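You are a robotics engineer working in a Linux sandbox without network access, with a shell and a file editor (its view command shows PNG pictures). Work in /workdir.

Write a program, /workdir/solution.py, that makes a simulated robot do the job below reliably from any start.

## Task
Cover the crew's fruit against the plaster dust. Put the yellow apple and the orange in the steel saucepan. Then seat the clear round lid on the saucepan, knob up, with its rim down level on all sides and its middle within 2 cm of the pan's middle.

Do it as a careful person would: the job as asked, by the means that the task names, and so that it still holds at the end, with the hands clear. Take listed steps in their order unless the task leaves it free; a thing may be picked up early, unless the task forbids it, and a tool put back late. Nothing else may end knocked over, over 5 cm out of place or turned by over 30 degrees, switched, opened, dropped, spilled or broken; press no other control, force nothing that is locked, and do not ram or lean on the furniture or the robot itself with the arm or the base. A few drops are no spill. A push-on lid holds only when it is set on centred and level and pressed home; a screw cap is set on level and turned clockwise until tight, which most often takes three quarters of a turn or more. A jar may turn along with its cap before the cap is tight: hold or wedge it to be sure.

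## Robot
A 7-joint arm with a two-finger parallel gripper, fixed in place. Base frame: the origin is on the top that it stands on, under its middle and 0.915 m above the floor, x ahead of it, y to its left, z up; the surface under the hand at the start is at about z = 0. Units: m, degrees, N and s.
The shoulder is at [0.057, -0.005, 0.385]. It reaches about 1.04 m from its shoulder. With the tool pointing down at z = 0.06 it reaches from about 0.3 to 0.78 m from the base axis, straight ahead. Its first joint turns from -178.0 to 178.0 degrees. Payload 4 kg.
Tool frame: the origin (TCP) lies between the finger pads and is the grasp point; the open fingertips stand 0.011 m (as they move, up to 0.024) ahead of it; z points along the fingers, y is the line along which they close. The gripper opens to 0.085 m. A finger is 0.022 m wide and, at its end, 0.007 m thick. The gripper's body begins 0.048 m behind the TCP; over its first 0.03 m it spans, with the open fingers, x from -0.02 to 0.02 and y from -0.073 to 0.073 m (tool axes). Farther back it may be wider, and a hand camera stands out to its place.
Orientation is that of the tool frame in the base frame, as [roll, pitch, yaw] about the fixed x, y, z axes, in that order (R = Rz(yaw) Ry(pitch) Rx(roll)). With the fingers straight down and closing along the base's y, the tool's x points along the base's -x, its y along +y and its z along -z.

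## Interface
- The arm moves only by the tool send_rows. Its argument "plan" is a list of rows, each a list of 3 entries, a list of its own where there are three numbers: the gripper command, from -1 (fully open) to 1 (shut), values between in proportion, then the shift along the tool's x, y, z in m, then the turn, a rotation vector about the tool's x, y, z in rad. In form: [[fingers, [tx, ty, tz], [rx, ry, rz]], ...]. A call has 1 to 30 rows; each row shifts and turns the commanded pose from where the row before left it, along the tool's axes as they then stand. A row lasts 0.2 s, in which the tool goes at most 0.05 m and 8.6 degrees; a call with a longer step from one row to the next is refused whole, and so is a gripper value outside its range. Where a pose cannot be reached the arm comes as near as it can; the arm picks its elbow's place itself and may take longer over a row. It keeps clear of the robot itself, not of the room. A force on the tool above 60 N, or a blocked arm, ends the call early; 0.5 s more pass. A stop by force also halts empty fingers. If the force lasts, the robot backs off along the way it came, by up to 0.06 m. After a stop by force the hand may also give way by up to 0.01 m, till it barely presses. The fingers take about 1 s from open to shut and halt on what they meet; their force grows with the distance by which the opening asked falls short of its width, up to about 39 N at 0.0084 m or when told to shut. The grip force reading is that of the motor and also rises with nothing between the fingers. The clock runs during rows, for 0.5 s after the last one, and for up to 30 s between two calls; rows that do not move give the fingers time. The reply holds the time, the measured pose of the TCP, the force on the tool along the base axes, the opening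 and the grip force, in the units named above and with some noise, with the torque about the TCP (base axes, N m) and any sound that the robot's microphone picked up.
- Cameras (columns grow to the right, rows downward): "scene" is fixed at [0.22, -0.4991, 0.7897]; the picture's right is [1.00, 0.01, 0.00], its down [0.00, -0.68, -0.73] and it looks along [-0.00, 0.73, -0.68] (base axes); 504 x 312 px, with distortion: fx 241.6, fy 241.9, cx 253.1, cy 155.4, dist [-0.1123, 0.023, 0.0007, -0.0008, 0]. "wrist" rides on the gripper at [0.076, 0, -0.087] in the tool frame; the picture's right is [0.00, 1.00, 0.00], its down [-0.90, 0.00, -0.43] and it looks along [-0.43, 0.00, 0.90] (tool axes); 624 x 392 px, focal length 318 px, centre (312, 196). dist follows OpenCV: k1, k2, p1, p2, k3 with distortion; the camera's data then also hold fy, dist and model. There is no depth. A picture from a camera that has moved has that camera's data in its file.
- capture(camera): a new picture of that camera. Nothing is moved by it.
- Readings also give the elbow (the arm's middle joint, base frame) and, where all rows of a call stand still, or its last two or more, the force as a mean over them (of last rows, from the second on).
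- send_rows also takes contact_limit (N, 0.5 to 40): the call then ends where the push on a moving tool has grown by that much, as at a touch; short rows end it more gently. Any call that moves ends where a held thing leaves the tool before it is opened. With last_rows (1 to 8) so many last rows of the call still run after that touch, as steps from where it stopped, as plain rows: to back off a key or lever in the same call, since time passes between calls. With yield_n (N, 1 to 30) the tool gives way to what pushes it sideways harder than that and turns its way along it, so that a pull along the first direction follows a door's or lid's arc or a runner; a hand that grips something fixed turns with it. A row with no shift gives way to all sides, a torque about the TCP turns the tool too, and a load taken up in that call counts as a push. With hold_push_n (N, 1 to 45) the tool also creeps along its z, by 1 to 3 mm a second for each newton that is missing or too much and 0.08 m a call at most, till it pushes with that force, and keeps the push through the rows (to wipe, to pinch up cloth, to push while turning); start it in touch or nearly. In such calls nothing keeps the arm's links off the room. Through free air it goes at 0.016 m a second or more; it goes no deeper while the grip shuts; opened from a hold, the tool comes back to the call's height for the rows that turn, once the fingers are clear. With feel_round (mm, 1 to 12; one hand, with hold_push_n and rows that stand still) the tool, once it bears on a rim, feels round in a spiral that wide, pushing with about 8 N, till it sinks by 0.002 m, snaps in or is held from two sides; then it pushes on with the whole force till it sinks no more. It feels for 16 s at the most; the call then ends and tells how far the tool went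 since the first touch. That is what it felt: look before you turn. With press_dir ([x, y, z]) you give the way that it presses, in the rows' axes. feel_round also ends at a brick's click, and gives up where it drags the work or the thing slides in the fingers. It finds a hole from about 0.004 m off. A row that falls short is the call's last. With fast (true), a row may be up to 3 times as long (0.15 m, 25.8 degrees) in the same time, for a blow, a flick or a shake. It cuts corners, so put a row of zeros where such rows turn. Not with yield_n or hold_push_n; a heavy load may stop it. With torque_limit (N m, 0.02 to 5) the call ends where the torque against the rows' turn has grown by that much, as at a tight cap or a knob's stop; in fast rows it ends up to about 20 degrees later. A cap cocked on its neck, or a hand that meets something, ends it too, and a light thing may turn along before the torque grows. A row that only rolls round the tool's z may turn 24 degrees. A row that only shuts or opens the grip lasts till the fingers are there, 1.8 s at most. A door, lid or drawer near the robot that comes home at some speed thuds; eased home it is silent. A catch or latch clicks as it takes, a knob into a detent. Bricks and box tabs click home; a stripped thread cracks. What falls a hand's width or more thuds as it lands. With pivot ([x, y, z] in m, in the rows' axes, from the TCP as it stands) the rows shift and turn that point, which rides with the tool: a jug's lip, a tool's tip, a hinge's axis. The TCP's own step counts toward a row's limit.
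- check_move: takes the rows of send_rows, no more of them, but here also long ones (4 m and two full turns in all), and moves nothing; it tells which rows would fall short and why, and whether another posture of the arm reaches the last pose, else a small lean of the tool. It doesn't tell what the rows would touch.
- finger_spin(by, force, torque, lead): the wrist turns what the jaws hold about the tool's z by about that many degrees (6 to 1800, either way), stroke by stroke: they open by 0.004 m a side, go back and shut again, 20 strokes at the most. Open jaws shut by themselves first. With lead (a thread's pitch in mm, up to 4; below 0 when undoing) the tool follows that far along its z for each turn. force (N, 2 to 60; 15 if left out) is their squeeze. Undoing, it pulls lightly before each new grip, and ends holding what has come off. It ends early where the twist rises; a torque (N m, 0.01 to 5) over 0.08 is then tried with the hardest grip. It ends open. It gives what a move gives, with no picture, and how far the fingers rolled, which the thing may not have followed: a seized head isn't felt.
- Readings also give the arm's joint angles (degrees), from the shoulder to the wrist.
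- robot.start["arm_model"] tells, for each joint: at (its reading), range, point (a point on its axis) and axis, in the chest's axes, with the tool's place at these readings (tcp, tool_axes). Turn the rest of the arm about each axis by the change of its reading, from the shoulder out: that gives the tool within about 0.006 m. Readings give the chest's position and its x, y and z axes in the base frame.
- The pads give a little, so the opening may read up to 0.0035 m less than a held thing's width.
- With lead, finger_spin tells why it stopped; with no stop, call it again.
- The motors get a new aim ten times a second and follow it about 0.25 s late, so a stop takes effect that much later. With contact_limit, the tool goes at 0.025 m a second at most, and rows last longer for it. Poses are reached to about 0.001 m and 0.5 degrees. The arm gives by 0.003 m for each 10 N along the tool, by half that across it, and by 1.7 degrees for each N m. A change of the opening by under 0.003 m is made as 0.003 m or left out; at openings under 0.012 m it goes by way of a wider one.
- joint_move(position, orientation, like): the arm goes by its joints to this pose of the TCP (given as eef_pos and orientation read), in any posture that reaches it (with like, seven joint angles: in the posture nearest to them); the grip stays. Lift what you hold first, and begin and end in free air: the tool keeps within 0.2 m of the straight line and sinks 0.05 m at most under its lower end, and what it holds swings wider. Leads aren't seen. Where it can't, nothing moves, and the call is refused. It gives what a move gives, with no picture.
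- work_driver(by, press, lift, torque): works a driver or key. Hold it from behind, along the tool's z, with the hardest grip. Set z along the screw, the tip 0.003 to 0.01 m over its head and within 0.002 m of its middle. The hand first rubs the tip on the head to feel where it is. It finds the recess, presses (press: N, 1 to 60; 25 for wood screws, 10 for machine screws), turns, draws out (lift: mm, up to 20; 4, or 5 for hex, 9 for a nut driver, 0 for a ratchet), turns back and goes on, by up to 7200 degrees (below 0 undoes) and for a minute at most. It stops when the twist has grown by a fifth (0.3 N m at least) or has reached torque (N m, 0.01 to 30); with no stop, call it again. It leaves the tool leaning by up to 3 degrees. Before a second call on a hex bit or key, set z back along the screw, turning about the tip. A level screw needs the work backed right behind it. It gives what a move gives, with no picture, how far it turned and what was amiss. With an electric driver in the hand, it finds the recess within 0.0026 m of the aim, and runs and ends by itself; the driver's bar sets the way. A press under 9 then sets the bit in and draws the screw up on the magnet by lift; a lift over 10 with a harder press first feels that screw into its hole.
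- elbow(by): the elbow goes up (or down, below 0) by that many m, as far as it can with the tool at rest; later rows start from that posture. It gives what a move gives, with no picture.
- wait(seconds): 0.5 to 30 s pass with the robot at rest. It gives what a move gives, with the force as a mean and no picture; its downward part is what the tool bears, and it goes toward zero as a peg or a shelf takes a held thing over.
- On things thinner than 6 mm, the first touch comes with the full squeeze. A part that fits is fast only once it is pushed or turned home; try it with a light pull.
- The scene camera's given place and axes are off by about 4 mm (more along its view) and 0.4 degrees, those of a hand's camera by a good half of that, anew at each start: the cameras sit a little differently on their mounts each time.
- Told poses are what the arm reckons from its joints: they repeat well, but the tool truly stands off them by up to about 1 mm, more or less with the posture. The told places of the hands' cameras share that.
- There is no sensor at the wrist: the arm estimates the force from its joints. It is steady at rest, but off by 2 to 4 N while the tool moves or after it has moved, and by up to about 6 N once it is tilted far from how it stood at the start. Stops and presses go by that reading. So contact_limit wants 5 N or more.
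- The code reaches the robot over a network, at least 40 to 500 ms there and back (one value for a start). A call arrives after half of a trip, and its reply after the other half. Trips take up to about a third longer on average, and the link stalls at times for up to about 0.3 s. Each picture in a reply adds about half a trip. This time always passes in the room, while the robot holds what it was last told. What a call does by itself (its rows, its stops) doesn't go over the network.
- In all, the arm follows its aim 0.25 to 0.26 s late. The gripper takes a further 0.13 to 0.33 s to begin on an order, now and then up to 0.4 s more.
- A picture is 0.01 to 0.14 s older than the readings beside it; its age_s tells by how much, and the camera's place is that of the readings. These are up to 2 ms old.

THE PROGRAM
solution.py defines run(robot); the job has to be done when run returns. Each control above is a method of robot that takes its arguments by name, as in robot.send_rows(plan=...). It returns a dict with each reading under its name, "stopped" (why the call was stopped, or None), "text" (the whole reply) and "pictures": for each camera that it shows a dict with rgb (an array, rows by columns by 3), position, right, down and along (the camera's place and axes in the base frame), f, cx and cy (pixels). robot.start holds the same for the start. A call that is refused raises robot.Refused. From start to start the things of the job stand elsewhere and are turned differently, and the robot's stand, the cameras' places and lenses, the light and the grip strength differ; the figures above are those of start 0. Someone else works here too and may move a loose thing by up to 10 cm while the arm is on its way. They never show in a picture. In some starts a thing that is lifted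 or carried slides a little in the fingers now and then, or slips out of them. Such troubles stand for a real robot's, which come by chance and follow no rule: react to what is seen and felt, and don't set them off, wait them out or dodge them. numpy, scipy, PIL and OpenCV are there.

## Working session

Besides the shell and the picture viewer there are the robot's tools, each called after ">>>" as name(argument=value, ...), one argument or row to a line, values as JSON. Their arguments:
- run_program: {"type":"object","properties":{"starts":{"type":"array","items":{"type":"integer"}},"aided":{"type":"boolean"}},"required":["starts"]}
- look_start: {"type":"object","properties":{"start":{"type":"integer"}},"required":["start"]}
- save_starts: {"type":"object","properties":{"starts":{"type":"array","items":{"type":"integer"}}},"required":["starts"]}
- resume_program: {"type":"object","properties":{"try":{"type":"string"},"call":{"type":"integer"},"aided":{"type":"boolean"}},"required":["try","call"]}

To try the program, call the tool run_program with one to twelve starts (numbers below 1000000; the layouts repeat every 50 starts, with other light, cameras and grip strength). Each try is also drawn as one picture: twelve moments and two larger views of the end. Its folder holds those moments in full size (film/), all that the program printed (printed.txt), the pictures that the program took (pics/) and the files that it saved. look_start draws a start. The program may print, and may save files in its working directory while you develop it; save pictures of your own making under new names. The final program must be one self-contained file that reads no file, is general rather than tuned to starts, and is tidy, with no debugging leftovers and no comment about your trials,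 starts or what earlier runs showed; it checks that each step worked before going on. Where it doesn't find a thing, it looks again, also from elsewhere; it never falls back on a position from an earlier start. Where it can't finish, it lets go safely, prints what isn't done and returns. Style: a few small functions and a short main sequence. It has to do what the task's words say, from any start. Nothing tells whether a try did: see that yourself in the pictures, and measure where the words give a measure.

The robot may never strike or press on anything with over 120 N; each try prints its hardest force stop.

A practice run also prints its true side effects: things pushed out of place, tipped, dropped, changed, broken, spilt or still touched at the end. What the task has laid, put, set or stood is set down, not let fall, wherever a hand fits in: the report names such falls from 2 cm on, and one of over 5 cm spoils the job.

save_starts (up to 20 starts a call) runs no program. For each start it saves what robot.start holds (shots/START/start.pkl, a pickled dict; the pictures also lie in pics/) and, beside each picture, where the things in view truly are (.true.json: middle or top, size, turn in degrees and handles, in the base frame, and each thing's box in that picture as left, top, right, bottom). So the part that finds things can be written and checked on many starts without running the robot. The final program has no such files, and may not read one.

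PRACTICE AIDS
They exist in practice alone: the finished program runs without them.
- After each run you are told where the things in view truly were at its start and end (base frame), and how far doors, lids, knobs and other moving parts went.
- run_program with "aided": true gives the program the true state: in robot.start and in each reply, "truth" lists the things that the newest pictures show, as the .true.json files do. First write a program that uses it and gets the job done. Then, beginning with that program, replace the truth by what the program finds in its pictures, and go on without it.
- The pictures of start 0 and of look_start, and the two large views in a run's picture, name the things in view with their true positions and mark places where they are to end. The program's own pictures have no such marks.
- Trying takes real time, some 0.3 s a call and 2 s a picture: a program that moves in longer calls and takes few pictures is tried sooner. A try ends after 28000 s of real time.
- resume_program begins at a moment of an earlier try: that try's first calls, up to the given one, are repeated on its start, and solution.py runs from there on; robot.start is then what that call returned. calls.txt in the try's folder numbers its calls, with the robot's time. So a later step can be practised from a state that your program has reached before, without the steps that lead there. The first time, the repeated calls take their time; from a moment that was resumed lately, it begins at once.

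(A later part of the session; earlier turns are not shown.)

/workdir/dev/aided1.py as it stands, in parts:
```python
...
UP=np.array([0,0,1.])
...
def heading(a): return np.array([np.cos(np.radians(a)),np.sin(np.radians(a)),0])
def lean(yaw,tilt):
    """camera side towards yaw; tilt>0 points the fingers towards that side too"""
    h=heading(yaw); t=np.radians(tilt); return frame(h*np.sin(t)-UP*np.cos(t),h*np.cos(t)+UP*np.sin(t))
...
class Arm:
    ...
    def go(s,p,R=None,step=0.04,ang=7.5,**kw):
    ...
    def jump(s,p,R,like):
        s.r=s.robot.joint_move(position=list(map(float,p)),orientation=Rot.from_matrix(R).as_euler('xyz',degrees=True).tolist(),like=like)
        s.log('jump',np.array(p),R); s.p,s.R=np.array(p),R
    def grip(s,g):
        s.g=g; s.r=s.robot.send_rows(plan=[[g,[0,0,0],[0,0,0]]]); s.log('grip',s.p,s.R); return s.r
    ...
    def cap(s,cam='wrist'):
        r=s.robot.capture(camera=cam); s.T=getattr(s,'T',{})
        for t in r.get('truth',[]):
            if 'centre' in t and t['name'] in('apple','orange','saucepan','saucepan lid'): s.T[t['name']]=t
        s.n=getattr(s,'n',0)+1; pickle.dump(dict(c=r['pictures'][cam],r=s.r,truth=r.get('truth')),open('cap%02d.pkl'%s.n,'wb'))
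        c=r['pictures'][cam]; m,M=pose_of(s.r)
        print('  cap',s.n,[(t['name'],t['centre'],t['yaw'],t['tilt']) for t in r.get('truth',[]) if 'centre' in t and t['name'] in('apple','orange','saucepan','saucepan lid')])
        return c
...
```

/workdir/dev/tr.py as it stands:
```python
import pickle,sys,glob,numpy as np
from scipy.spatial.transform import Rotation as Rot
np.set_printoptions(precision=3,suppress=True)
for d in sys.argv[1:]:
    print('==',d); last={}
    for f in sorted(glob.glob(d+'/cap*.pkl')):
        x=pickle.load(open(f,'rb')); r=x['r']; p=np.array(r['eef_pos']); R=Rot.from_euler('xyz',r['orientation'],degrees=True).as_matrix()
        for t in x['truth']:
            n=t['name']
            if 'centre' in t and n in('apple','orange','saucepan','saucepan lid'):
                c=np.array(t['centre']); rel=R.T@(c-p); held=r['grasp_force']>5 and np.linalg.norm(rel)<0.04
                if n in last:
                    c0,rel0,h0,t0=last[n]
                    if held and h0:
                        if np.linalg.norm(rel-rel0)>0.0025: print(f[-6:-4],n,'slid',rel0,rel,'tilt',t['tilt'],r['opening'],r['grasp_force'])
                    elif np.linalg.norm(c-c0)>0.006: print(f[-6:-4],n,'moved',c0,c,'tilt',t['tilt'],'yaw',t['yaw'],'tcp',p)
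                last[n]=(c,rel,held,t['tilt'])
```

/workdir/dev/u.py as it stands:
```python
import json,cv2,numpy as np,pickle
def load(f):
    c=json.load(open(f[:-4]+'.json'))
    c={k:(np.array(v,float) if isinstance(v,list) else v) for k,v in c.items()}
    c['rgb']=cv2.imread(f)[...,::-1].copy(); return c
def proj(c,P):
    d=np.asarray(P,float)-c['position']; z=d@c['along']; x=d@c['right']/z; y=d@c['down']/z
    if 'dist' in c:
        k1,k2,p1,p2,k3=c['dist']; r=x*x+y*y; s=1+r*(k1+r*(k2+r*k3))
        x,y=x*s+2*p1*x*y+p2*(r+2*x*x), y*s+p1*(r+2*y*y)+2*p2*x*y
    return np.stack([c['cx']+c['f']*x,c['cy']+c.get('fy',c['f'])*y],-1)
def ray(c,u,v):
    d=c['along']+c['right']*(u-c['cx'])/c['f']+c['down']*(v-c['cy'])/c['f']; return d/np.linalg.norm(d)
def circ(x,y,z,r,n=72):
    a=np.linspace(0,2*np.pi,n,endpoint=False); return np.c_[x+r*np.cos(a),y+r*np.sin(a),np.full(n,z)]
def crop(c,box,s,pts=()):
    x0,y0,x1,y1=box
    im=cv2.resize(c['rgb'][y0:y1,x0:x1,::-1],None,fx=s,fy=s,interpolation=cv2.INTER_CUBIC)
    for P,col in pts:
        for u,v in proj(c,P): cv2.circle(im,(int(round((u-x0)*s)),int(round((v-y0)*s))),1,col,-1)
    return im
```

>>> run_program(
  starts=[2,7,5,13],
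  aided=true,
)

```text
start 2: the program ran to its end; ended at 151 s after 112 calls; force stops 0; side effects: orange on the floor; picture: runs/008_start2/film.png
truly, at the start (base frame, m): apple middle [0.956, -0.048, 0.033], turned 161.0 degrees; saucepan top [0.4, 0.0, 0.005], turned 0.0 degrees; orange middle [0.807, 0.096, 0.036], turned -176.0 degrees; saucepan lid middle [0.64, 0.02, 0.029], turned 180.0 degrees; cordless driver direction switch middle [0.388, -0.23, 0.222], slid to 0.0 (shut 0.0, open 0.012); cordless driver chuck middle [0.496, -0.23, 0.19], turned to -0.0 degrees (shut 0.0, open 360.0); cordless driver middle [0.409, -0.23, 0.131], turned -90.0 degrees; cordless drill direction switch middle [0.23, -0.188, 0.222], slid to 0.0 (shut 0.0, open 0.012); cordless drill middle [0.23, -0.209, 0.131], turned 180.0 degrees; cordless drill chuck middle [0.23, -0.298, 0.19], turned to -0.0 degrees (shut 0.0, open 360.0); saucepan middle [0.483, 0.0, 0.049], turned 0.0 degrees; nine-volt battery middle [0.515, -0.15, 0.023], turned -90.0 degrees; nine-volt battery middle [0.515, -0.205, 0.023], turned -90.0 degrees; battery tester button middle [0.6, -0.16, 0.027], slid to -0.0 (shut 0.0, open 0.003); battery pack middle [0.414, -0.23, 0.023], turned -90.0 degrees; nine-volt battery middle [0.515, -0.26, 0.023], turned -90.0 degrees
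truly, at the end (base frame, m): apple middle [0.396, -0.021, 0.038], turned 74.0 degrees; saucepan lid middle [0.4, -0.009, 0.119], turned 177.0 degrees; saucepan middle [0.482, 0.001, 0.049], turned 0.0 degrees; battery tester button middle [0.6, -0.16, 0.027], slid to -0.0 (shut 0.0, open 0.003); cordless driver middle [0.409, -0.23, 0.131], turned -90.0 degrees; cordless driver trigger middle [0.43, -0.23, 0.142], slid to -0.0 (shut 0.0, open 0.007); nine-volt battery middle [0.515, -0.205, 0.023], turned -90.0 degrees; cordless drill direction switch middle [0.23, -0.188, 0.222], slid to 0.0 (shut 0.0, open 0.012); battery pack middle [0.414, -0.23, 0.023], turned -90.0 degrees; cordless drill middle [0.23, -0.209, 0.131], turned 180.0 degrees; cordless driver direction switch middle [0.388, -0.23, 0.222], slid to 0.0 (shut 0.0, open 0.012); cordless driver chuck middle [0.496, -0.23, 0.19], turned to -0.0 degrees (shut 0.0, open 360.0); battery pack middle [0.23, -0.214, 0.023], turned 180.0 degrees; battery tester middle [0.6, -0.2, 0.014], turned 180.0 degrees
truly, parts that move: cordless driver direction switch slides from 0 (shut) to 12 (open) mm: 0 at the start, 0 to 0 on the way, 0 at the end; cordless driver chuck turns from 0 (shut) to 360 (open) degrees: -0 at the start, -0 to -0 on the way, -0 at the end; cordless drill direction switch slides from 0 (shut) to 12 (open) mm: 0 at the start, 0 to 0 on the way, 0 at the end; cordless drill chuck turns from 0 (shut) to 360 (open) degrees: -0 at the start, -0 to -0 on the way, -0 at the end; battery tester button slides from 0 (shut) to 3 (open) mm: -0 at the start, -0 to -0 on the way, -0 at the end; cordless driver trigger slides from 0 (shut) to 7 (open) mm: -0 at the start, -0 to -0 on the way, -0 at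 the end; monoxide alarm test button slides from 0 (shut) to 3 (open) mm: -0 at the start, -0 to -0 on the way, -0 at the end; smoke alarm test button slides from 0 (shut) to 3 (open) mm: -0 at the start, -0 to -0 on the way, -0 at the end

start 7: the program ran to its end; ended at 152 s after 113 calls; force stops 0; side effects: none; picture: runs/008_start7/film.png
truly, at the start (base frame, m): apple middle [0.947, 0.1, 0.033], turned -93.0 degrees; saucepan top [0.4, 0.0, 0.005], turned 0.0 degrees; orange middle [0.976, -0.04, 0.036], turned -159.0 degrees; saucepan lid middle [0.64, 0.02, 0.029], turned 180.0 degrees; cordless driver direction switch middle [0.388, -0.23, 0.222], slid to 0.0 (shut 0.0, open 0.012); cordless driver chuck middle [0.496, -0.23, 0.19], turned to -0.0 degrees (shut 0.0, open 360.0); cordless driver middle [0.409, -0.23, 0.131], turned -90.0 degrees; cordless driver trigger middle [0.43, -0.23, 0.142], slid to -0.0 (shut 0.0, open 0.007); cordless drill chuck middle [0.23, -0.298, 0.19], turned to -0.0 degrees (shut 0.0, open 360.0); cordless drill direction switch middle [0.23, -0.188, 0.222], slid to 0.0 (shut 0.0, open 0.012); cordless drill middle [0.23, -0.209, 0.131], turned 180.0 degrees; loose hinge screw middle [0.505, -0.375, 0.036], slid to 0.0002 (shut 0.0, open 0.014); battery pack middle [0.414, -0.23, 0.023], turned -90.0 degrees; nine-volt battery middle [0.515, -0.26, 0.023], turned -90.0 degrees; nine-volt battery middle [0.515, -0.205, 0.023], turned -90.0 degrees; spare cabinet door middle [0.38, -0.465, 0.013], turned 180.0 degrees
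truly, at the end (base frame, m): saucepan lid middle [0.401, -0.006, 0.119], turned 179.0 degrees; saucepan middle [0.484, 0.0, 0.049], turned 0.0 degrees; battery tester button middle [0.6, -0.16, 0.027], slid to -0.0 (shut 0.0, open 0.003); cordless driver middle [0.409, -0.23, 0.131], turned -90.0 degrees; cordless driver trigger middle [0.43, -0.23, 0.142], slid to -0.0 (shut 0.0, open 0.007); cordless driver direction switch middle [0.388, -0.23, 0.222], slid to 0.0 (shut 0.0, open 0.012); cordless drill middle [0.23, -0.209, 0.131], turned 180.0 degrees; cordless driver chuck middle [0.496, -0.23, 0.19], turned to -0.0 degrees (shut 0.0, open 360.0); battery pack middle [0.23, -0.214, 0.023], turned 180.0 degrees; battery tester middle [0.6, -0.2, 0.014], turned 180.0 degrees
truly, parts that move: cordless driver direction switch slides from 0 (shut) to 12 (open) mm: 0 at the start, 0 to 0 on the way, 0 at the end; cordless driver chuck turns from 0 (shut) to 360 (open) degrees: -0 at the start, -0 to -0 on the way, -0 at the end; cordless driver trigger slides from 0 (shut) to 7 (open) mm: -0 at the start, -0 to -0 on the way, -0 at the end; cordless drill chuck turns from 0 (shut) to 360 (open) degrees: -0 at the start, -0 to -0 on the way, -0 at the end; cordless drill direction switch slides from 0 (shut) to 12 (open) mm: 0 at the start, 0 to 0 on the way, 0 at the end; loose hinge screw slides from 0 (shut) to 14 (open) mm: 0.2 at the start, 0.2 to 0.2 on the way, 0.2 at the end; battery tester button slides from 0 (shut) to 3 (open) mm: -0 at the start, -0 to -0 on the way, -0 at the end; monoxide alarm test button slides from 0 (shut) to 3 (open) mm: -0 at the start, -0 to -0 on the way, -0 at the end

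start 5: the program ran to its end; ended at 156 s after 111 calls; force stops 0; side effects: none; picture: runs/008_start5/film.png
truly, at the start (base frame, m): apple middle [0.966, 0.103, 0.033], turned 21.0 degrees; saucepan top [0.4, 0.0, 0.005], turned 0.0 degrees; orange middle [0.94, -0.073, 0.036], turned 28.0 degrees; saucepan lid middle [0.64, 0.02, 0.029], turned 180.0 degrees; saucepan middle [0.483, 0.0, 0.049], turned 0.0 degrees
truly, at the end (base frame, m): apple middle [0.399, -0.023, 0.038], turned -64.0 degrees; orange middle [0.947, -0.073, 0.038], turned 36.0 degrees; saucepan lid middle [0.396, 0.0, 0.115], turned 176.0 degrees; saucepan middle [0.479, 0.002, 0.049], turned 1.0 degrees; battery tester button middle [0.6, -0.16, 0.027], slid to -0.0 (shut 0.0, open 0.003); cordless driver middle [0.409, -0.23, 0.131], turned -90.0 degrees; cordless driver trigger middle [0.43, -0.23, 0.142], slid to -0.0 (shut 0.0, open 0.007); nine-volt battery middle [0.515, -0.205, 0.023], turned -90.0 degrees; cordless drill middle [0.23, -0.209, 0.131], turned 180.0 degrees; battery pack middle [0.414, -0.23, 0.023], turned -90.0 degrees; cordless driver direction switch middle [0.388, -0.23, 0.222], slid to 0.0 (shut 0.0, open 0.012); cordless driver chuck middle [0.496, -0.23, 0.19], turned to -0.0 degrees (shut 0.0, open 360.0); battery pack middle [0.23, -0.214, 0.023], turned 180.0 degrees; battery tester middle [0.6, -0.2, 0.014], turned 180.0 degrees
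truly, parts that move: cordless driver direction switch slides from 0 (shut) to 12 (open) mm: 0 at the start, 0 to 0 on the way, 0 at the end; cordless driver chuck turns from 0 (shut) to 360 (open) degrees: -0 at the start, -0 to -0 on the way, -0 at the end; battery tester button slides from 0 (shut) to 3 (open) mm: -0 at the start, -0 to -0 on the way, -0 at the end; cordless driver trigger slides from 0 (shut) to 7 (open) mm: -0 at the start, -0 to -0 on the way, -0 at the end; monoxide alarm test button slides from 0 (shut) to 3 (open) mm: -0 at the start, -0 to -0 on the way, -0 at the end; work light head turns from 0 (shut) to 60 (open) degrees: 0 at the start, 0 to 0 on the way, 0 at the end; smoke alarm test button slides from 0 (shut) to 3 (open) mm: -0 at the start, -0 to -0 on the way, -0 at the end

start 13: the program ran to its end; ended at 130 s after 111 calls; force stops 0; side effects: none; picture: runs/008_start13/film.png
truly, at the start (base frame, m): apple middle [0.845, 0.114, 0.033], turned -165.0 degrees; saucepan top [0.4, 0.0, 0.005], turned 0.0 degrees; orange middle [0.993, -0.035, 0.036], turned -125.0 degrees; saucepan lid middle [0.64, 0.02, 0.029], turned 180.0 degrees; saucepan middle [0.483, 0.0, 0.049], turned 0.0 degrees
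truly, at the end (base frame, m): apple middle [0.391, 0.037, 0.038], turned -73.0 degrees; saucepan top [0.397, -0.003, 0.005], turned 1.0 degrees; orange middle [0.992, -0.032, 0.036], turned -119.0 degrees; saucepan lid middle [0.397, -0.003, 0.115], turned 180.0 degrees; saucepan middle [0.48, -0.002, 0.049], turned 1.0 degrees; battery tester button middle [0.6, -0.16, 0.027], slid to -0.0 (shut 0.0, open 0.003); cordless driver middle [0.409, -0.23, 0.131], turned -90.0 degrees; cordless driver trigger middle [0.43, -0.23, 0.142], slid to -0.0 (shut 0.0, open 0.007); nine-volt battery middle [0.515, -0.205, 0.023], turned -90.0 degrees; cordless drill direction switch middle [0.23, -0.188, 0.222], slid to 0.0 (shut 0.0, open 0.012); cordless drill middle [0.23, -0.209, 0.131], turned 180.0 degrees; battery pack middle [0.414, -0.23, 0.023], turned -90.0 degrees; cordless driver direction switch middle [0.388, -0.23, 0.222], slid to 0.0 (shut 0.0, open 0.012); cordless driver chuck middle [0.496, -0.23, 0.19], turned to -0.0 degrees (shut 0.0, open 360.0); battery pack middle [0.23, -0.214, 0.023], turned 180.0 degrees; battery tester middle [0.6, -0.2, 0.014], turned 180.0 degrees
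truly, parts that move: cordless driver direction switch slides from 0 (shut) to 12 (open) mm: 0 at the start, 0 to 0 on the way, 0 at the end; cordless driver chuck turns from 0 (shut) to 360 (open) degrees: -0 at the start, -0 to -0 on the way, -0 at the end; cordless drill direction switch slides from 0 (shut) to 12 (open) mm: 0 at the start, 0 to 0 on the way, 0 at the end; cordless driver trigger slides from 0 (shut) to 7 (open) mm: -0 at the start, -0 to -0 on the way, -0 at the end; monoxide alarm test button slides from 0 (shut) to 3 (open) mm: -0 at the start, -0 to -0 on the way, -0 at the end; smoke alarm test button slides from 0 (shut) to 3 (open) mm: -0 at the start, -0 to -0 on the way, -0 at the end; battery tester button slides from 0 (shut) to 3 (open) mm: -0 at the start, -0 to -0 on the way, -0 at the end; cordless drill chuck turns from 0 (shut) to 360 (open) degrees: -0 at the start, -0 to -0 on the way, -0 at the end
```

```bash
cd /workdir; for s in 2 7 5 13; do echo == $s; grep -E 'ASK|REL|left the|^apple|^orange' runs/008_start$s/log.txt | cut -c1-200; done; python3 dev/tr.py runs/008_start*
```

```text
== 2
orange 20
   ASK 0.0800 0.0803 0.1
   ASK 0.0769 0.0771 1.2
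   ASK 0.0738 0.0716 17.3
   ASK hold 0.0748 2.7
go [0.807 0.096 0.058] err [-1.7  0.1 -7.1] 0.29 stopped in row 1: the held thing left the tool; the commanded pose is now the measured one F [-0.9, 0.8, -1.2] o 0.0745 1.8 [  3  70 -11  57  18  34 -1
apple 39
   ASK 0.0800 0.0803 0.1
   ASK 0.0769 0.0771 0.1
   ASK 0.0738 0.0745 0.2
   ASK 0.0707 0.0728 5.5
   ASK 0.0676 0.0728 14.1
   ASK hold 0.0728 13.9
   REL [0.0136 0.     0.0428] [0.72, 0.074, 0.041] 0 0.04 25.1 113.7 None
   REL [ 0.0138 -0.0007  0.0431] [0.719, 0.074, 0.05] 0 0.04 24.5 114.7 None
   REL [ 0.0136 -0.0002  0.043 ] [0.72, 0.074, 0.06] 0 0.04 24.6 115.8 None
   REL [ 0.0142 -0.0005  0.0433] [0.719, 0.074, 0.069] 0 0.04 25.0 116.8 None
   REL [ 0.0139 -0.0005  0.0429] [0.72, 0.074, 0.08] 0 0.04 25.0 117.7 None
   REL [ 0.0135 -0.0004  0.0431] [0.72, 0.073, 0.089] 0 0.04 24.6 119.4 None
   REL [ 0.0133 -0.0004  0.0431] [0.719, 0.073, 0.099] 0 0.04 25.2 120.3 None
   REL [ 0.0143 -0.0004  0.0433] [0.719, 0.074, 0.108] 0 0.04 24.9 121.3 None
   REL [0.0144 0.0001 0.0434] [0.72, 0.074, 0.118] 0 0.04 25.4 122.2 None
   REL [ 0.0142 -0.0005  0.0432] [0.719, 0.074, 0.129] 0 0.04 24.5 123.1 None
   REL [0.0137 0.     0.0434] [0.72, 0.074, 0.139] 0 0.04 24.6 124.1 None
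== 7
apple 38
   ASK 0.0800 0.0804 0.1
   ASK 0.0769 0.0773 0.3
   ASK 0.0738 0.0744 0.3
   ASK 0.0707 0.0739 9.3
   ASK hold 0.0739 9.7
orange 45
   ASK 0.0800 0.0804 0.0
   ASK 0.0769 0.0773 0.0
   ASK 0.0738 0.0749 0.9
   ASK 0.0707 0.0727 5.8
   ASK 0.0676 0.0715 11.9
   ASK hold 0.0715 11.0
   REL [ 0.0099 -0.0006  0.0326] [0.719, 0.077, 0.048] 0 0.0408 32.7 117.3 None
   REL [ 0.01   -0.0006  0.032 ] [0.719, 0.077, 0.058] 0 0.0408 32.5 118.3 None
   REL [ 0.0102 -0.0005  0.032 ] [0.719, 0.077, 0.068] 0 0.0408 32.3 119.4 None
   REL [ 0.0095 -0.0006  0.0324] [0.719, 0.077, 0.078] 0 0.0408 33.0 120.4 None
   REL [0.0101 0.0002 0.0326] [0.72, 0.077, 0.088] 0 0.0408 32.7 121.4 None
   REL [0.0105 0.0002 0.032 ] [0.72, 0.077, 0.098] 0 0.0408 33.1 122.4 None
   REL [0.0094 0.0001 0.0318] [0.72, 0.077, 0.108] 0 0.0408 32.7 123.4 None
   REL [0.0102 0.0004 0.0321] [0.72, 0.077, 0.118] 0 0.0408 32.6 124.4 None
   REL [0.0093 0.0001 0.0322] [0.72, 0.077, 0.128] 0 0.0408 32.9 125.3 None
   REL [ 0.01   -0.0005  0.0318] [0.719, 0.077, 0.138] 0 0.0408 33.1 126.3 None
   REL [0.0101 0.     0.0321] [0.72, 0.077, 0.148] 0 0.0408 32.6 127.2 None
== 5
orange 35
   ASK 0.0800 0.0803 0.0
   ASK 0.0769 0.0771 0.4
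   ASK 0.0738 0.0707 23.2
   ASK hold 0.0742 1.4
go [ 0.94  -0.073  0.058] err [ 1.4 -0.5 -1.9] 0.50 stopped in row 1: the held thing left the tool; the commanded pose is now the measured one F [-0.6, -0.9, 0.5] o 0.0739 0.4 [-6 83 -6 30  9 31 -4] t
apple 43
   ASK 0.0800 0.08 0.1
   ASK 0.0769 0.0768 0.0
   ASK 0.0738 0.0739 0.3
   ASK 0.0707 0.0736 7.8
   ASK hold 0.0736 7.2
   REL [ 0.0103 -0.0003  0.0283] [0.718, 0.081, 0.052] 0 0.0406 38.6 118.9 None
   REL [ 0.0106 -0.0005  0.0277] [0.717, 0.081, 0.062] 0 0.0406 38.9 119.9 None
   REL [ 0.0099 -0.0001  0.0285] [0.718, 0.08, 0.072] 0 0.0406 38.8 121.1 None
   REL [ 0.0099 -0.0005  0.028 ] [0.717, 0.08, 0.082] 0 0.0406 38.5 122.1 None
   REL [0.0103 0.0001 0.0285] [0.718, 0.081, 0.092] 0 0.0406 38.7 123.2 None
   REL [0.0105 0.0004 0.0278] [0.718, 0.081, 0.102] 0 0.0406 38.5 124.3 None
   REL [ 0.0099 -0.0008  0.0286] [0.717, 0.08, 0.112] 0 0.0406 38.7 125.3 None
   REL [ 0.0108 -0.0005  0.0287] [0.717, 0.081, 0.121] 0 0.0406 38.7 126.5 None
   REL [ 0.0105 -0.0002  0.0277] [0.718, 0.081, 0.133] 0 0.0406 38.3 127.5 None
   REL [ 0.0105 -0.0003  0.0286] [0.718, 0.081, 0.141] 0 0.0406 38.1 128.6 None
   REL [ 0.0104 -0.0003  0.0286] [0.717, 0.08, 0.152] 0 0.0406 38.6 129.6 None
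== 13
apple 20
   ASK 0.0800 0.0805 0.2
   ASK 0.0769 0.0773 0.0
   ASK 0.0738 0.0747 1.5
   ASK 0.0707 0.0741 13.6
   ASK hold 0.0741 13.6
orange 51
   ASK 0.0800 0.08 0.0
   ASK 0.0769 0.0773 0.5
   ASK 0.0738 0.0704 21.5
   ASK hold 0.0743 1.3
go [ 0.993 -0.035  0.058] err [ 0.7  1.2 -2.9] 0.31 stopped in row 1: the held thing left the tool; the commanded pose is now the measured one F [2.3, 1.3, 2.8] o 0.0743 0.9 [ -4  88  -7  32  16  10 -
   REL [ 0.0113 -0.0004  0.0265] [0.719, 0.081, 0.053] 0 0.0407 38.1 100.0 None
   REL [ 0.0112 -0.0006  0.0275] [0.718, 0.081, 0.062] 0 0.0407 37.7 100.9 None
   REL [ 0.0115 -0.0009  0.0272] [0.718, 0.081, 0.072] 0 0.0407 37.8 101.7 None
   REL [ 0.0108 -0.0008  0.0271] [0.718, 0.081, 0.083] 0 0.0407 37.9 102.6 None
   REL [ 0.0115 -0.0001  0.0272] [0.719, 0.081, 0.092] 0 0.0407 37.9 103.6 None
   REL [ 0.011  -0.0005  0.0271] [0.718, 0.081, 0.103] 0 0.0407 38.1 104.5 None
   REL [ 0.0112 -0.0004  0.0269] [0.719, 0.081, 0.113] 0 0.0407 38.1 105.4 None
   REL [ 0.0111 -0.0002  0.0274] [0.718, 0.08, 0.122] 0 0.0407 37.9 106.3 None
   REL [ 0.0111 -0.0005  0.0272] [0.719, 0.081, 0.132] 0 0.0407 37.7 107.1 None
   REL [ 0.0111 -0.0004  0.0274] [0.718, 0.081, 0.142] 0 0.0407 37.8 107.9 None
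   REL [ 0.0113 -0.0006  0.0275] [0.718, 0.081, 0.152] 0 0.0407 37.2 108.7 None
== runs/008_start13
== runs/008_start2
07 orange moved [0.807 0.097 0.036] [0.807 0.097 0.05 ] tilt 0 yaw -176.0 tcp [0.805 0.096 0.051]
08 orange moved [0.807 0.097 0.05 ] [ 0.923  0.686 -0.878] tilt 135 yaw 120.0 tcp [0.401 0.009 0.17 ]
09 orange moved [ 0.923  0.686 -0.878] [ 0.92  0.67 -0.88] tilt 149 yaw 118.0 tcp [0.403 0.04  0.03 ]
20 apple moved [ 0.398 -0.034  0.044] [ 0.396 -0.02   0.038] tilt 0 yaw 74.0 tcp [ 0.398 -0.036  0.047]
28 saucepan lid moved [0.639 0.02  0.034] [0.719 0.074 0.029] tilt 0 yaw 177.0 tcp [0.72  0.082 0.074]
29 saucepan lid moved [0.719 0.074 0.029] [0.719 0.074 0.139] tilt 0 yaw 177.0 tcp [0.72  0.082 0.184]
30 saucepan lid moved [0.719 0.074 0.139] [ 0.398 -0.007  0.136] tilt 0 yaw 178.0 tcp [0.398 0.002 0.18 ]
31 saucepan lid moved [ 0.398 -0.007  0.136] [ 0.399 -0.007  0.12 ] tilt 4 yaw 178.0 tcp [0.399 0.003 0.165]
== runs/008_start5
07 orange moved [ 0.94  -0.072  0.036] [ 0.947 -0.073  0.038] tilt 46 yaw 37.0 tcp [ 0.941 -0.073  0.056]
20 apple moved [ 0.402 -0.038  0.046] [ 0.399 -0.022  0.038] tilt 0 yaw -65.0 tcp [ 0.403 -0.037  0.046]
30 saucepan lid slid [ 0.01  -0.     0.029] [0.013 0.    0.031] tilt 3 0.0406 38.3
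== runs/008_start7
17 orange slid [ 0.    -0.     0.002] [-0.008 -0.001  0.005] tilt 0 0.0715 10.9
18 orange slid [-0.008 -0.001  0.005] [-0.    -0.001  0.002] tilt 24 0.0715 10.6
28 saucepan lid slid [ 0.01  -0.001  0.027] [0.01  0.    0.033] tilt 0 0.0408 32.9
```

```bash
cd /workdir
cat dev/base.py > solution.py; cat >> solution.py <<'E'
LOG=open('log.txt','w');_p=print
def print(*a): _p(*a,file=LOG,flush=True)
def az(p): return np.degrees(np.arctan2(p[1],p[0]-0.06))
def tilt_for(p):
    for t in range(20,70):
        w=p-0.31*lean(az(p),t)[:,2]
        if np.linalg.norm(w-[0.06,0,0.385])<0.712: return t
    return 70
def run(robot):
    a=Arm(robot)
    a.cap('scene')
    y0=az(a.T['apple']['centre'])
    a.go([a.p[0],a.p[1],0.40])
    a.jump(0.5*heading(y0)+0.40*UP,lean(y0,25),[y0,20,0,90,0,40,0])
    for n in ('orange','apple'):
        c=np.array(a.T[n]['centre']); R=lean(az(c),tilt_for(c)); print('ASK',n)
        a.go(c-0.1*R[:,2]+0.12*UP,R); a.go(c-0.07*R[:,2],R);  a.go(c+0.002*UP,R,step=0.02)
        for seq in ([0.0738],[0.072],[0.070],[0.068],[0.078,0.0745,0.071,0.0675]):
            for w in seq:
                g=1-2*w/0.0851; out=[]
                for i in range(4):
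                    r=robot.send_rows(plan=[[g,[0,0,0],[0,0,0]]]); out.append((r['t'],r['opening'],r['grasp_force']))
                print('ASK',w,out)
            a.grip(-1)
        a.go(c-0.07*R[:,2],R); a.go(c-0.1*R[:,2]+0.12*UP,R)
E
```

```text
(no output)
```

>>> run_program(
  starts=[5,1],
  aided=true,
)

```text
start 5: the program ran to its end; ended at 118 s after 87 calls; force stops 0; side effects: none; picture: runs/009_start5/film.png
truly, at the start (base frame, m): apple middle [0.966, 0.103, 0.033], turned 21.0 degrees; saucepan top [0.4, 0.0, 0.005], turned 0.0 degrees; orange middle [0.94, -0.073, 0.036], turned 28.0 degrees; saucepan lid middle [0.64, 0.02, 0.029], turned 180.0 degrees; saucepan middle [0.483, 0.0, 0.049], turned 0.0 degrees
truly, at the end (base frame, m): apple middle [0.967, 0.104, 0.033], turned 21.0 degrees; saucepan top [0.4, 0.0, 0.005], turned 0.0 degrees; orange middle [0.943, -0.072, 0.036], turned 29.0 degrees; saucepan lid middle [0.64, 0.02, 0.029], turned 180.0 degrees; smoke alarm test button middle [0.9, -0.182, 0.039], slid to -0.0 (shut 0.0, open 0.003); smoke alarm middle [0.9, -0.21, 0.018], turned 180.0 degrees; nine-volt battery middle [0.9, -0.244, 0.038], turned 180.0 degrees; monoxide alarm middle [0.74, -0.21, 0.018], turned 180.0 degrees
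truly, parts that move: cordless driver direction switch slides from 0 (shut) to 12 (open) mm: 0 at the start, 0 to 0 on the way, 0 at the end; cordless driver chuck turns from 0 (shut) to 360 (open) degrees: -0 at the start, -0 to -0 on the way, -0 at the end; battery tester button slides from 0 (shut) to 3 (open) mm: -0 at the start, -0 to -0 on the way, -0 at the end; monoxide alarm test button slides from 0 (shut) to 3 (open) mm: -0 at the start, -0 to -0 on the way, -0 at the end; work light head turns from 0 (shut) to 60 (open) degrees: 0 at the start, 0 to 0 on the way, 0 at the end; smoke alarm test button slides from 0 (shut) to 3 (open) mm: -0 at the start, -0 to -0 on the way, -0 at the end

start 1: the program ran to its end; ended at 102 s after 87 calls; force stops 0; side effects: none; picture: runs/009_start1/film.png
truly, at the start (base frame, m): apple middle [0.878, 0.1, 0.033], turned -165.0 degrees; saucepan top [0.4, 0.0, 0.005], turned 0.0 degrees; orange middle [0.847, -0.039, 0.036], turned -161.0 degrees; saucepan lid middle [0.64, 0.02, 0.029], turned 180.0 degrees; cordless driver chuck middle [0.496, -0.23, 0.19], turned to -0.0 degrees (shut 0.0, open 360.0); cordless driver direction switch middle [0.388, -0.23, 0.222], slid to 0.0 (shut 0.0, open 0.012); cordless driver trigger middle [0.43, -0.23, 0.142], slid to -0.0 (shut 0.0, open 0.007); cordless driver middle [0.409, -0.23, 0.131], turned -90.0 degrees; nine-volt battery middle [0.515, -0.26, 0.023], turned -90.0 degrees; nine-volt battery middle [0.515, -0.205, 0.023], turned -90.0 degrees; battery pack middle [0.414, -0.23, 0.023], turned -90.0 degrees; nine-volt battery middle [0.515, -0.15, 0.023], turned -90.0 degrees; cordless drill middle [0.23, -0.209, 0.131], turned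 180.0 degrees; loose hinge screw middle [0.505, -0.375, 0.036], slid to 0.0002 (shut 0.0, open 0.014); battery tester button middle [0.6, -0.16, 0.027], slid to -0.0 (shut 0.0, open 0.003); battery tester middle [0.6, -0.2, 0.014], turned 180.0 degrees
truly, at the end (base frame, m): apple middle [0.879, 0.099, 0.033], turned -165.0 degrees; saucepan top [0.4, 0.0, 0.005], turned 0.0 degrees; orange middle [0.848, -0.039, 0.036], turned -161.0 degrees; saucepan lid middle [0.64, 0.02, 0.029], turned 180.0 degrees; smoke alarm test button middle [0.9, -0.182, 0.039], slid to -0.0 (shut 0.0, open 0.003); monoxide alarm test button middle [0.74, -0.182, 0.039], slid to -0.0 (shut 0.0, open 0.003); smoke alarm middle [0.9, -0.21, 0.018], turned 180.0 degrees; monoxide alarm middle [0.74, -0.21, 0.018], turned 180.0 degrees; nine-volt battery middle [0.9, -0.244, 0.038], turned 180.0 degrees; battery tester middle [0.6, -0.2, 0.014], turned 180.0 degrees
truly, parts that move: cordless driver chuck turns from 0 (shut) to 360 (open) degrees: -0 at the start, -0 to -0 on the way, -0 at the end; cordless driver direction switch slides from 0 (shut) to 12 (open) mm: 0 at the start, 0 to 0 on the way, 0 at the end; cordless driver trigger slides from 0 (shut) to 7 (open) mm: -0 at the start, -0 to -0 on the way, -0 at the end; loose hinge screw slides from 0 (shut) to 14 (open) mm: 0.2 at the start, 0.2 to 0.2 on the way, 0.2 at the end; battery tester button slides from 0 (shut) to 3 (open) mm: -0 at the start, -0 to -0 on the way, -0 at the end; monoxide alarm test button slides from 0 (shut) to 3 (open) mm: -0 at the start, -0 to -0 on the way, -0 at the end; smoke alarm test button slides from 0 (shut) to 3 (open) mm: -0 at the start, -0 to -0 on the way, -0 at the end
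```

```bash
cd /workdir; for s in 5 1; do echo == $s; grep -E 'ASK' runs/009_start$s/log.txt | cut -c1-200; done
```

```text
== 5
ASK orange
ASK 0.0738 [(17.8, 0.0736, 10.1), (19.2, 0.0742, 2.3), (20.2, 0.0742, 2.2), (21.3, 0.0742, 2.3)]
ASK 0.072 [(24.1, 0.0736, 4.2), (25.1, 0.0736, 4.0), (26.2, 0.0736, 4.7), (27.3, 0.0736, 3.6)]
ASK 0.07 [(30.3, 0.073, 7.9), (31.4, 0.073, 7.3), (32.4, 0.073, 7.4), (33.4, 0.073, 7.8)]
ASK 0.068 [(36.5, 0.072, 11.7), (37.5, 0.072, 12.0), (38.5, 0.072, 11.4), (39.6, 0.072, 11.6)]
ASK 0.078 [(42.4, 0.0781, 0.1), (43.5, 0.0781, 0.0), (44.5, 0.0781, 0.0), (45.5, 0.0781, 0.0)]
ASK 0.0745 [(47.1, 0.0749, 1.4), (48.1, 0.0749, 1.9), (49.1, 0.0749, 1.6), (50.1, 0.0749, 1.3)]
ASK 0.071 [(51.6, 0.073, 7.1), (52.6, 0.073, 7.4), (53.6, 0.073, 7.2), (54.7, 0.073, 6.9)]
ASK 0.0675 [(56.1, 0.0717, 13.9), (57.1, 0.0717, 13.1), (58.2, 0.0717, 13.5), (59.2, 0.0717, 13.9)]
ASK apple
ASK 0.0738 [(71.7, 0.0742, 0.4), (72.7, 0.0742, 0.5), (73.7, 0.0742, 0.2), (74.7, 0.0742, 0.1)]
ASK 0.072 [(77.8, 0.0736, 4.6), (78.8, 0.0736, 4.6), (79.8, 0.0736, 4.3), (80.8, 0.0736, 4.2)]
ASK 0.07 [(84.0, 0.0736, 9.8), (85.0, 0.0736, 10.0), (86.0, 0.0736, 9.9), (87.0, 0.0736, 9.3)]
ASK 0.068 [(90.5, 0.0733, 18.5), (91.7, 0.0733, 18.8), (92.7, 0.0733, 18.6), (93.7, 0.0733, 18.6)]
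ASK 0.078 [(96.5, 0.0781, 0.0), (97.5, 0.0781, 0.1), (98.5, 0.0781, 0.1), (99.5, 0.0781, 0.1)]
ASK 0.0745 [(101.1, 0.0752, 0.0), (102.1, 0.0752, 0.1), (103.1, 0.0752, 0.0), (104.2, 0.0752, 0.1)]
ASK 0.071 [(105.7, 0.0736, 7.5), (106.7, 0.0736, 7.9), (107.8, 0.0736, 7.8), (108.8, 0.0736, 7.6)]
ASK 0.0675 [(110.3, 0.0733, 20.4), (111.3, 0.0733, 20.0), (112.3, 0.0733, 19.7), (113.3, 0.0733, 20.1)]
== 1
ASK orange
ASK 0.0738 [(17.9, 0.0745, 0.4), (18.7, 0.0745, 1.1), (19.6, 0.0745, 0.8), (20.4, 0.0745, 0.7)]
ASK 0.072 [(23.1, 0.0735, 2.5), (24.0, 0.0735, 2.7), (24.8, 0.0735, 2.9), (25.7, 0.0735, 2.9)]
ASK 0.07 [(28.6, 0.0724, 5.6), (29.4, 0.0724, 5.2), (30.2, 0.0724, 5.6), (31.1, 0.0724, 5.3)]
ASK 0.068 [(33.6, 0.0716, 9.5), (34.4, 0.0716, 9.0), (35.3, 0.0716, 9.0), (36.1, 0.0716, 8.6)]
ASK 0.078 [(38.6, 0.0781, 0.2), (39.5, 0.0781, 0.1), (40.3, 0.0781, 0.1), (41.2, 0.0781, 0.0)]
ASK 0.0745 [(42.5, 0.0752, 0.1), (43.4, 0.0752, 0.1), (44.2, 0.0752, 0.0), (45.1, 0.0752, 0.0)]
ASK 0.071 [(46.4, 0.0728, 4.0), (47.3, 0.0728, 4.4), (48.1, 0.0728, 4.0), (49.0, 0.0728, 4.1)]
ASK 0.0675 [(50.0, 0.0712, 9.9), (50.8, 0.0712, 10.0), (51.7, 0.0712, 9.4), (52.5, 0.0712, 9.7)]
ASK apple
ASK 0.0738 [(62.4, 0.0745, 0.8), (63.2, 0.0745, 0.7), (64.1, 0.0745, 0.9), (64.9, 0.0745, 0.9)]
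ASK 0.072 [(67.8, 0.0745, 4.7), (68.6, 0.0745, 4.6), (69.5, 0.0745, 4.6), (70.3, 0.0745, 4.7)]
ASK 0.07 [(73.0, 0.0739, 10.4), (73.9, 0.0739, 10.5), (74.7, 0.0739, 11.0), (75.6, 0.0739, 10.7)]
ASK 0.068 [(78.8, 0.0735, 14.4), (79.6, 0.0735, 14.4), (80.5, 0.0735, 14.5), (81.3, 0.0735, 14.5)]
ASK 0.078 [(83.8, 0.0781, 0.0), (84.7, 0.0781, 0.1), (85.5, 0.0781, 0.1), (86.4, 0.0781, 0.1)]
ASK 0.0745 [(87.8, 0.0749, 0.1), (88.6, 0.0749, 0.0), (89.5, 0.0749, 0.1), (90.3, 0.0749, 0.0)]
ASK 0.071 [(91.7, 0.0739, 8.0), (92.5, 0.0739, 7.7), (93.4, 0.0739, 8.4), (94.2, 0.0739, 8.0)]
ASK 0.0675 [(96.0, 0.0735, 16.5), (96.8, 0.0735, 15.7), (97.7, 0.0735, 16.3), (98.5, 0.0735, 16.4)]
```

```bash
cd /workdir
cd dev; cat > g3.py <<'E'
from u import *
import glob
from scipy.spatial.transform import Rotation as Rot
CAM_P=np.array([0.0753,0,-0.086]); AX=np.array([[0,1,0],[-0.9026,0,-0.4305],[-0.4305,0,0.9026]])
ims=[]
for s in (3,4):
    X=[pickle.load(open(f,'rb')) for f in sorted(glob.glob(f'../runs/007_start{s}/cap*.pkl'))[1:]]
    m=np.mean([x['c']['rgb'] for x in X if x['r']['opening']>0.0848],0).astype(np.uint8)
    c=dict(rgb=np.clip(m*1.6,0,255).astype(np.uint8),position=CAM_P,right=AX[0],down=AX[1],along=AX[2],f=317.7,cx=312,cy=196)
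    L=lambda a,b:np.linspace(a,b,8); P=[]
    for k in(-1,1):
        P+= [L([.011,k*.0425,.011],[.011,k*.05,.011]),L([.011,k*.0425,.011],[-.011,k*.0425,.011]),L([-.011,k*.0425,.011],[-.011,k*.0425,-.02]),L([.011,k*.05,.011],[.011,k*.05,-.02])]
    P=[(np.vstack(P),(0,0,255))]
    ims.append(np.hstack([crop(c,(90,225,220,370),4,P),crop(c,(404,225,534,370),4,P)]))
cv2.imwrite('v.png',np.vstack(ims))
for s in (5,9,4):
    x=pickle.load(open(f'../runs/007_start{s}/cap36.pkl','rb')); print([t for t in x['truth'] if t['name']=='saucepan lid'])
E
python3 g3.py
```

```text
[{'name': 'saucepan lid', 'centre': [0.399, -0.004, 0.118], 'size': [0.18, 0.18, 0.058], 'yaw': 180.0, 'tilt': 2, 'foot_top_z': [0.086, 0.151], 'handles': [[0.399, -0.003, 0.142]]}]
[{'name': 'saucepan lid', 'centre': [0.4, -0.006, 0.119], 'size': [0.18, 0.18, 0.058], 'yaw': 180.0, 'tilt': 3, 'foot_top_z': [0.084, 0.153], 'handles': [[0.4, -0.004, 0.142]]}]
[{'name': 'saucepan lid', 'centre': [0.4, 0.0, 0.115], 'size': [0.18, 0.18, 0.058], 'yaw': -180.0, 'tilt': 0, 'foot_top_z': [0.086, 0.145], 'handles': [[0.4, 0.0, 0.139]]}]
```

View /workdir/dev/v.png

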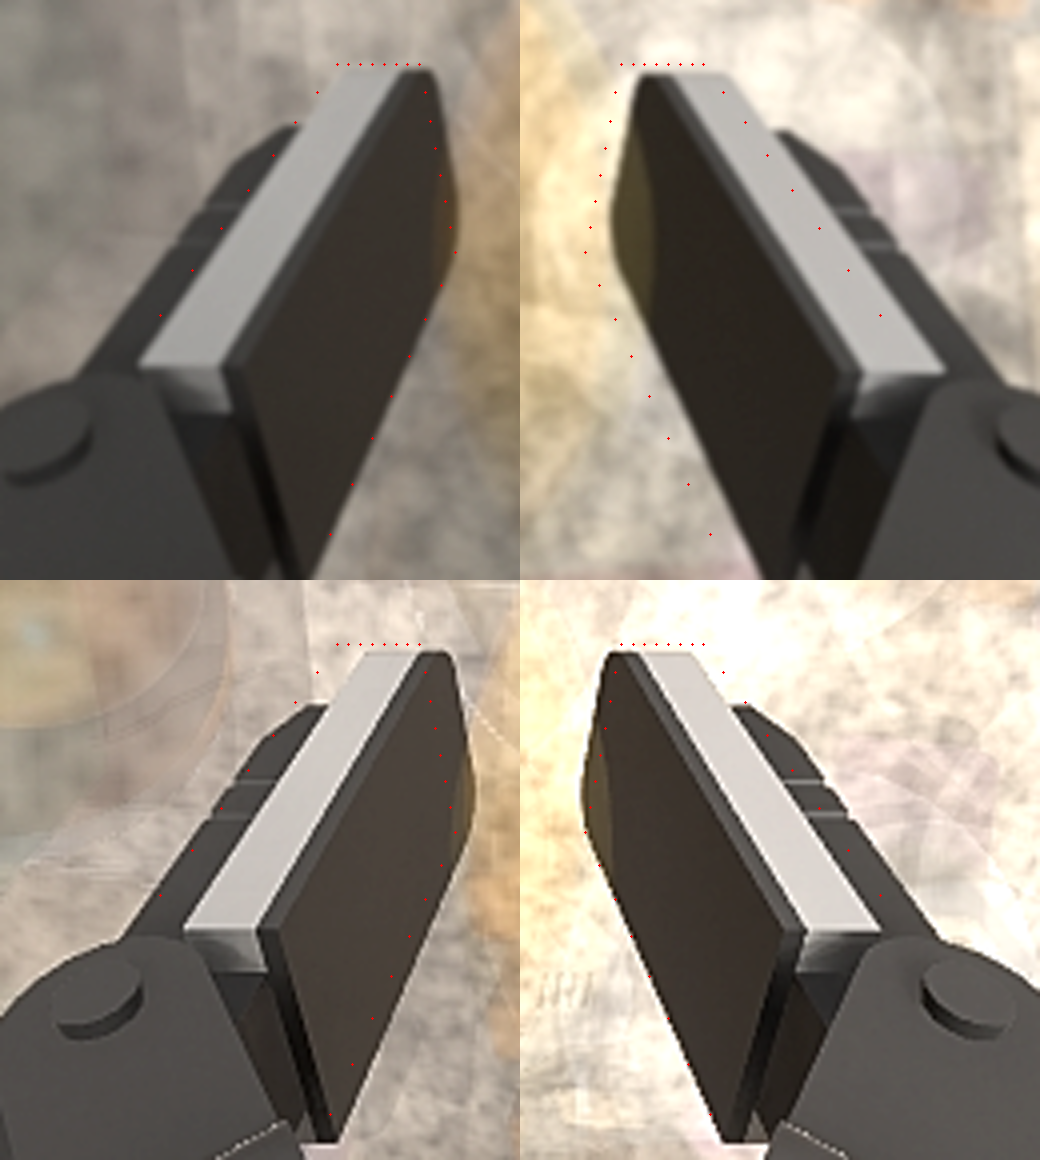

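```bash
cd /workdir/dev; cat > p0.py <<'E'
import numpy as np, cv2, pickle, glob
from scipy.spatial.transform import Rotation as Rot
from scipy.ndimage import map_coordinates
from scipy.optimize import minimize
np.set_printoptions(precision=4,suppress=True,linewidth=200)
CAM_P=np.array([0.0753,0,-0.086]); AX=np.array([[0,1,0],[-0.9026,0,-0.4305],[-0.4305,0,0.9026]])
def pose_of(r): return np.array(r['eef_pos']), Rot.from_euler('xyz',r['orientation'],degrees=True).as_matrix()
class View:
    def __init__(s,c,pos,axes):
        s.rgb=c['rgb']; s.f=c['f']; s.c=np.array([c['cx'],c['cy']])-0.5; s.pos=pos; s.axes=axes
        s.grey=cv2.GaussianBlur(np.sqrt(s.rgb.astype(np.float32).mean(2)/255),(0,0),0.8)
        s.gy,s.gx=np.gradient(s.grey)
    def project(s,P):
        d=(P-s.pos)@s.axes.T; return s.c+s.f*d[...,:2]/np.maximum(d[...,2:],1e-3)
    def at(s,im,uv): return map_coordinates(im,[uv[...,1],uv[...,0]],order=1)
    def edge(s,P):
        """P: (..., n, 3) short curves -> coherence"""
        uv=s.project(P); t=np.gradient(uv,axis=-2); t/=np.linalg.norm(t,axis=-1,keepdims=True)+1e-9
        gx,gy=s.at(s.gx,uv),s.at(s.gy,uv)
        return (gx*t[...,1]-gy*t[...,0]).mean(-1)/(np.hypot(gx,gy).mean(-1)+0.025)
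def pad_edges(zt=.011,xf=-.011,xn=.0088):
    L=lambda a,b:np.linspace(a,b,14); E=[]
    for k in(-1,1):
        e=[L([xn,k*.0485,zt],[xn,k*.0435,zt]),L([.007,k*.0425,zt],[-.007,k*.0425,zt]),L([xf,k*.0425,.006],[xf,k*.0425,-.008]),L([xf,k*.0425,-.008],[xf,k*.0425,-.022])]
        E+=[x if k<0 else x[::-1] for x in e]
    return np.array(E)
def calib(c,E=pad_edges()):
    v=View(c,CAM_P,AX)
    g=np.arange(-.006,.0061,.0005); S=np.stack(np.meshgrid(g,g,g,indexing='ij'),-1).reshape(-1,3)
    f=lambda S:v.edge(E-S[...,None,None,:]).mean(-1)
    sc=f(S); s0=S[sc.argmax()]
    r=minimize(lambda s:-f(s/1000),s0*1000,method='Nelder-Mead',options=dict(initial_simplex=s0*1000+np.vstack([np.zeros(3),np.eye(3)*.3]),xatol=.02,fatol=1e-5))
    return r.x/1000,-r.fun,v.edge(E-r.x/1000)
if __name__=='__main__':
    out=[]
    for s in range(40):
        c=pickle.load(open(f'../shots/{s}/start.pkl','rb'))['pictures']['wrist']
        d,sc,e=calib(c); out.append(d*1000); line=f'{s} {(d*1000).round(1)} {sc:.2f}'
        if glob.glob(f'../runs/007_start{s}'):
            X=[pickle.load(open(f,'rb')) for f in sorted(glob.glob(f'../runs/007_start{s}/cap*.pkl'))[1:]]
            X=[x['c'] for x in X if x['r']['opening']>0.0848]
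            for Y in (X[:1],X[:3],X):
                d,sc,e=calib(dict(c,rgb=np.mean([x['rgb'] for x in Y],0))); line+=f' | {(d*1000).round(1)} {sc:.2f}'
            print(line,e.round(1))
    print(np.mean(out,0),np.std(out,0),np.abs(out).max(0))
E
time python3 p0.py
```

```text
1 [ 1.5  0.3 -4.3] 0.78 | [ 2.   0.3 -3.9] 0.58 | [ 1.6  0.3 -4.4] 0.75 | [ 1.5  0.3 -4.5] 0.76 [0.6 0.8 0.8 0.7 0.7 0.8 0.8 0.8]
2 [-1.8  0.3  3.6] 0.80 | [-2.   0.1 -6.5] 0.54 | [-1.5  0.3  3.8] 0.63 | [-1.7  0.3  3.5] 0.77 [0.6 0.8 0.8 0.8 0.8 0.8 0.8 0.8]
3 [-2.  -1.2  0.7] 0.72 | [-1.6 -1.4  0.9] 0.60 | [-1.7 -1.4  0.9] 0.64 | [-2.  -1.4  0.7] 0.72 [0.5 0.7 0.7 0.7 0.7 0.8 0.8 0.8]
4 [ 1.8 -0.8 -4.9] 0.81 | [ 2.1 -0.9 -4.6] 0.66 | [ 2.1 -0.8 -4.6] 0.68 | [ 1.8 -0.8 -4.9] 0.80 [0.7 0.8 0.8 0.8 0.8 0.9 0.9 0.9]
5 [ 3.8 -0.5 -5.8] 0.80 | [ 4.  -0.6 -5.5] 0.60 | [ 3.9 -0.6 -5.8] 0.77 | [ 3.8 -0.6 -5.9] 0.79 [0.6 0.8 0.8 0.8 0.7 0.9 0.9 0.9]
6 [-0.8 -1.7  1.5] 0.78 | [-1.  -2.  -7.1] 0.53 | [-0.6 -1.8  1.2] 0.61 | [-0.6 -1.8  1.2] 0.76 [0.6 0.8 0.8 0.8 0.7 0.8 0.8 0.8]
7 [ 0.3 -1.1 -0.1] 0.81 | [ 0.7 -1.1 -0.1] 0.58 | [ 0.5 -1.2 -0.4] 0.63 | [ 0.4 -1.1 -0.5] 0.74 [0.6 0.7 0.7 0.7 0.7 0.8 0.8 0.8]
9 [-3.2  0.5  4.7] 0.82 | [-2.9  0.5  5.2] 0.56 | [-3.1  0.5  4.9] 0.76 | [-3.2  0.5  4.9] 0.81 [0.7 0.8 0.8 0.8 0.8 0.8 0.8 0.8]
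11 [ 0.5 -0.9  1.3] 0.73 | [ 0.1 -1.   0.7] 0.55 | [ 0.5 -1.   1.5] 0.73 | [ 0.6 -1.   1.5] 0.74 [0.5 0.8 0.8 0.7 0.7 0.8 0.8 0.8]
12 [ 2.5  0.8 -0.7] 0.73 | [ 2.1  0.7 -2.1] 0.53 | [ 2.5  0.8 -0.8] 0.74 | [ 2.5  0.7 -0.6] 0.79 [0.7 0.8 0.8 0.8 0.7 0.8 0.8 0.8]
13 [-0.6  3.1 -4.8] 0.80 | [-0.3  2.9 -4.9] 0.61 | [-0.3  2.9 -5. ] 0.66 | [-0.4  3.  -5. ] 0.79 [0.6 0.8 0.8 0.8 0.8 0.8 0.9 0.9]
16 [-0.1 -1.3 -0.1] 0.79 | [ 0.2 -1.3  0. ] 0.57 | [ 0.  -1.3 -0.3] 0.67 | [-0.1 -1.3 -0.1] 0.75 [0.6 0.8 0.8 0.8 0.7 0.8 0.8 0.8]
[-0.1871  0.074  -0.1854] [1.7805 1.3762 2.6104] [3.7521 3.3871 5.7736]
real	0m22.112s
user	0m19.165s
sys	0m2.282s
```

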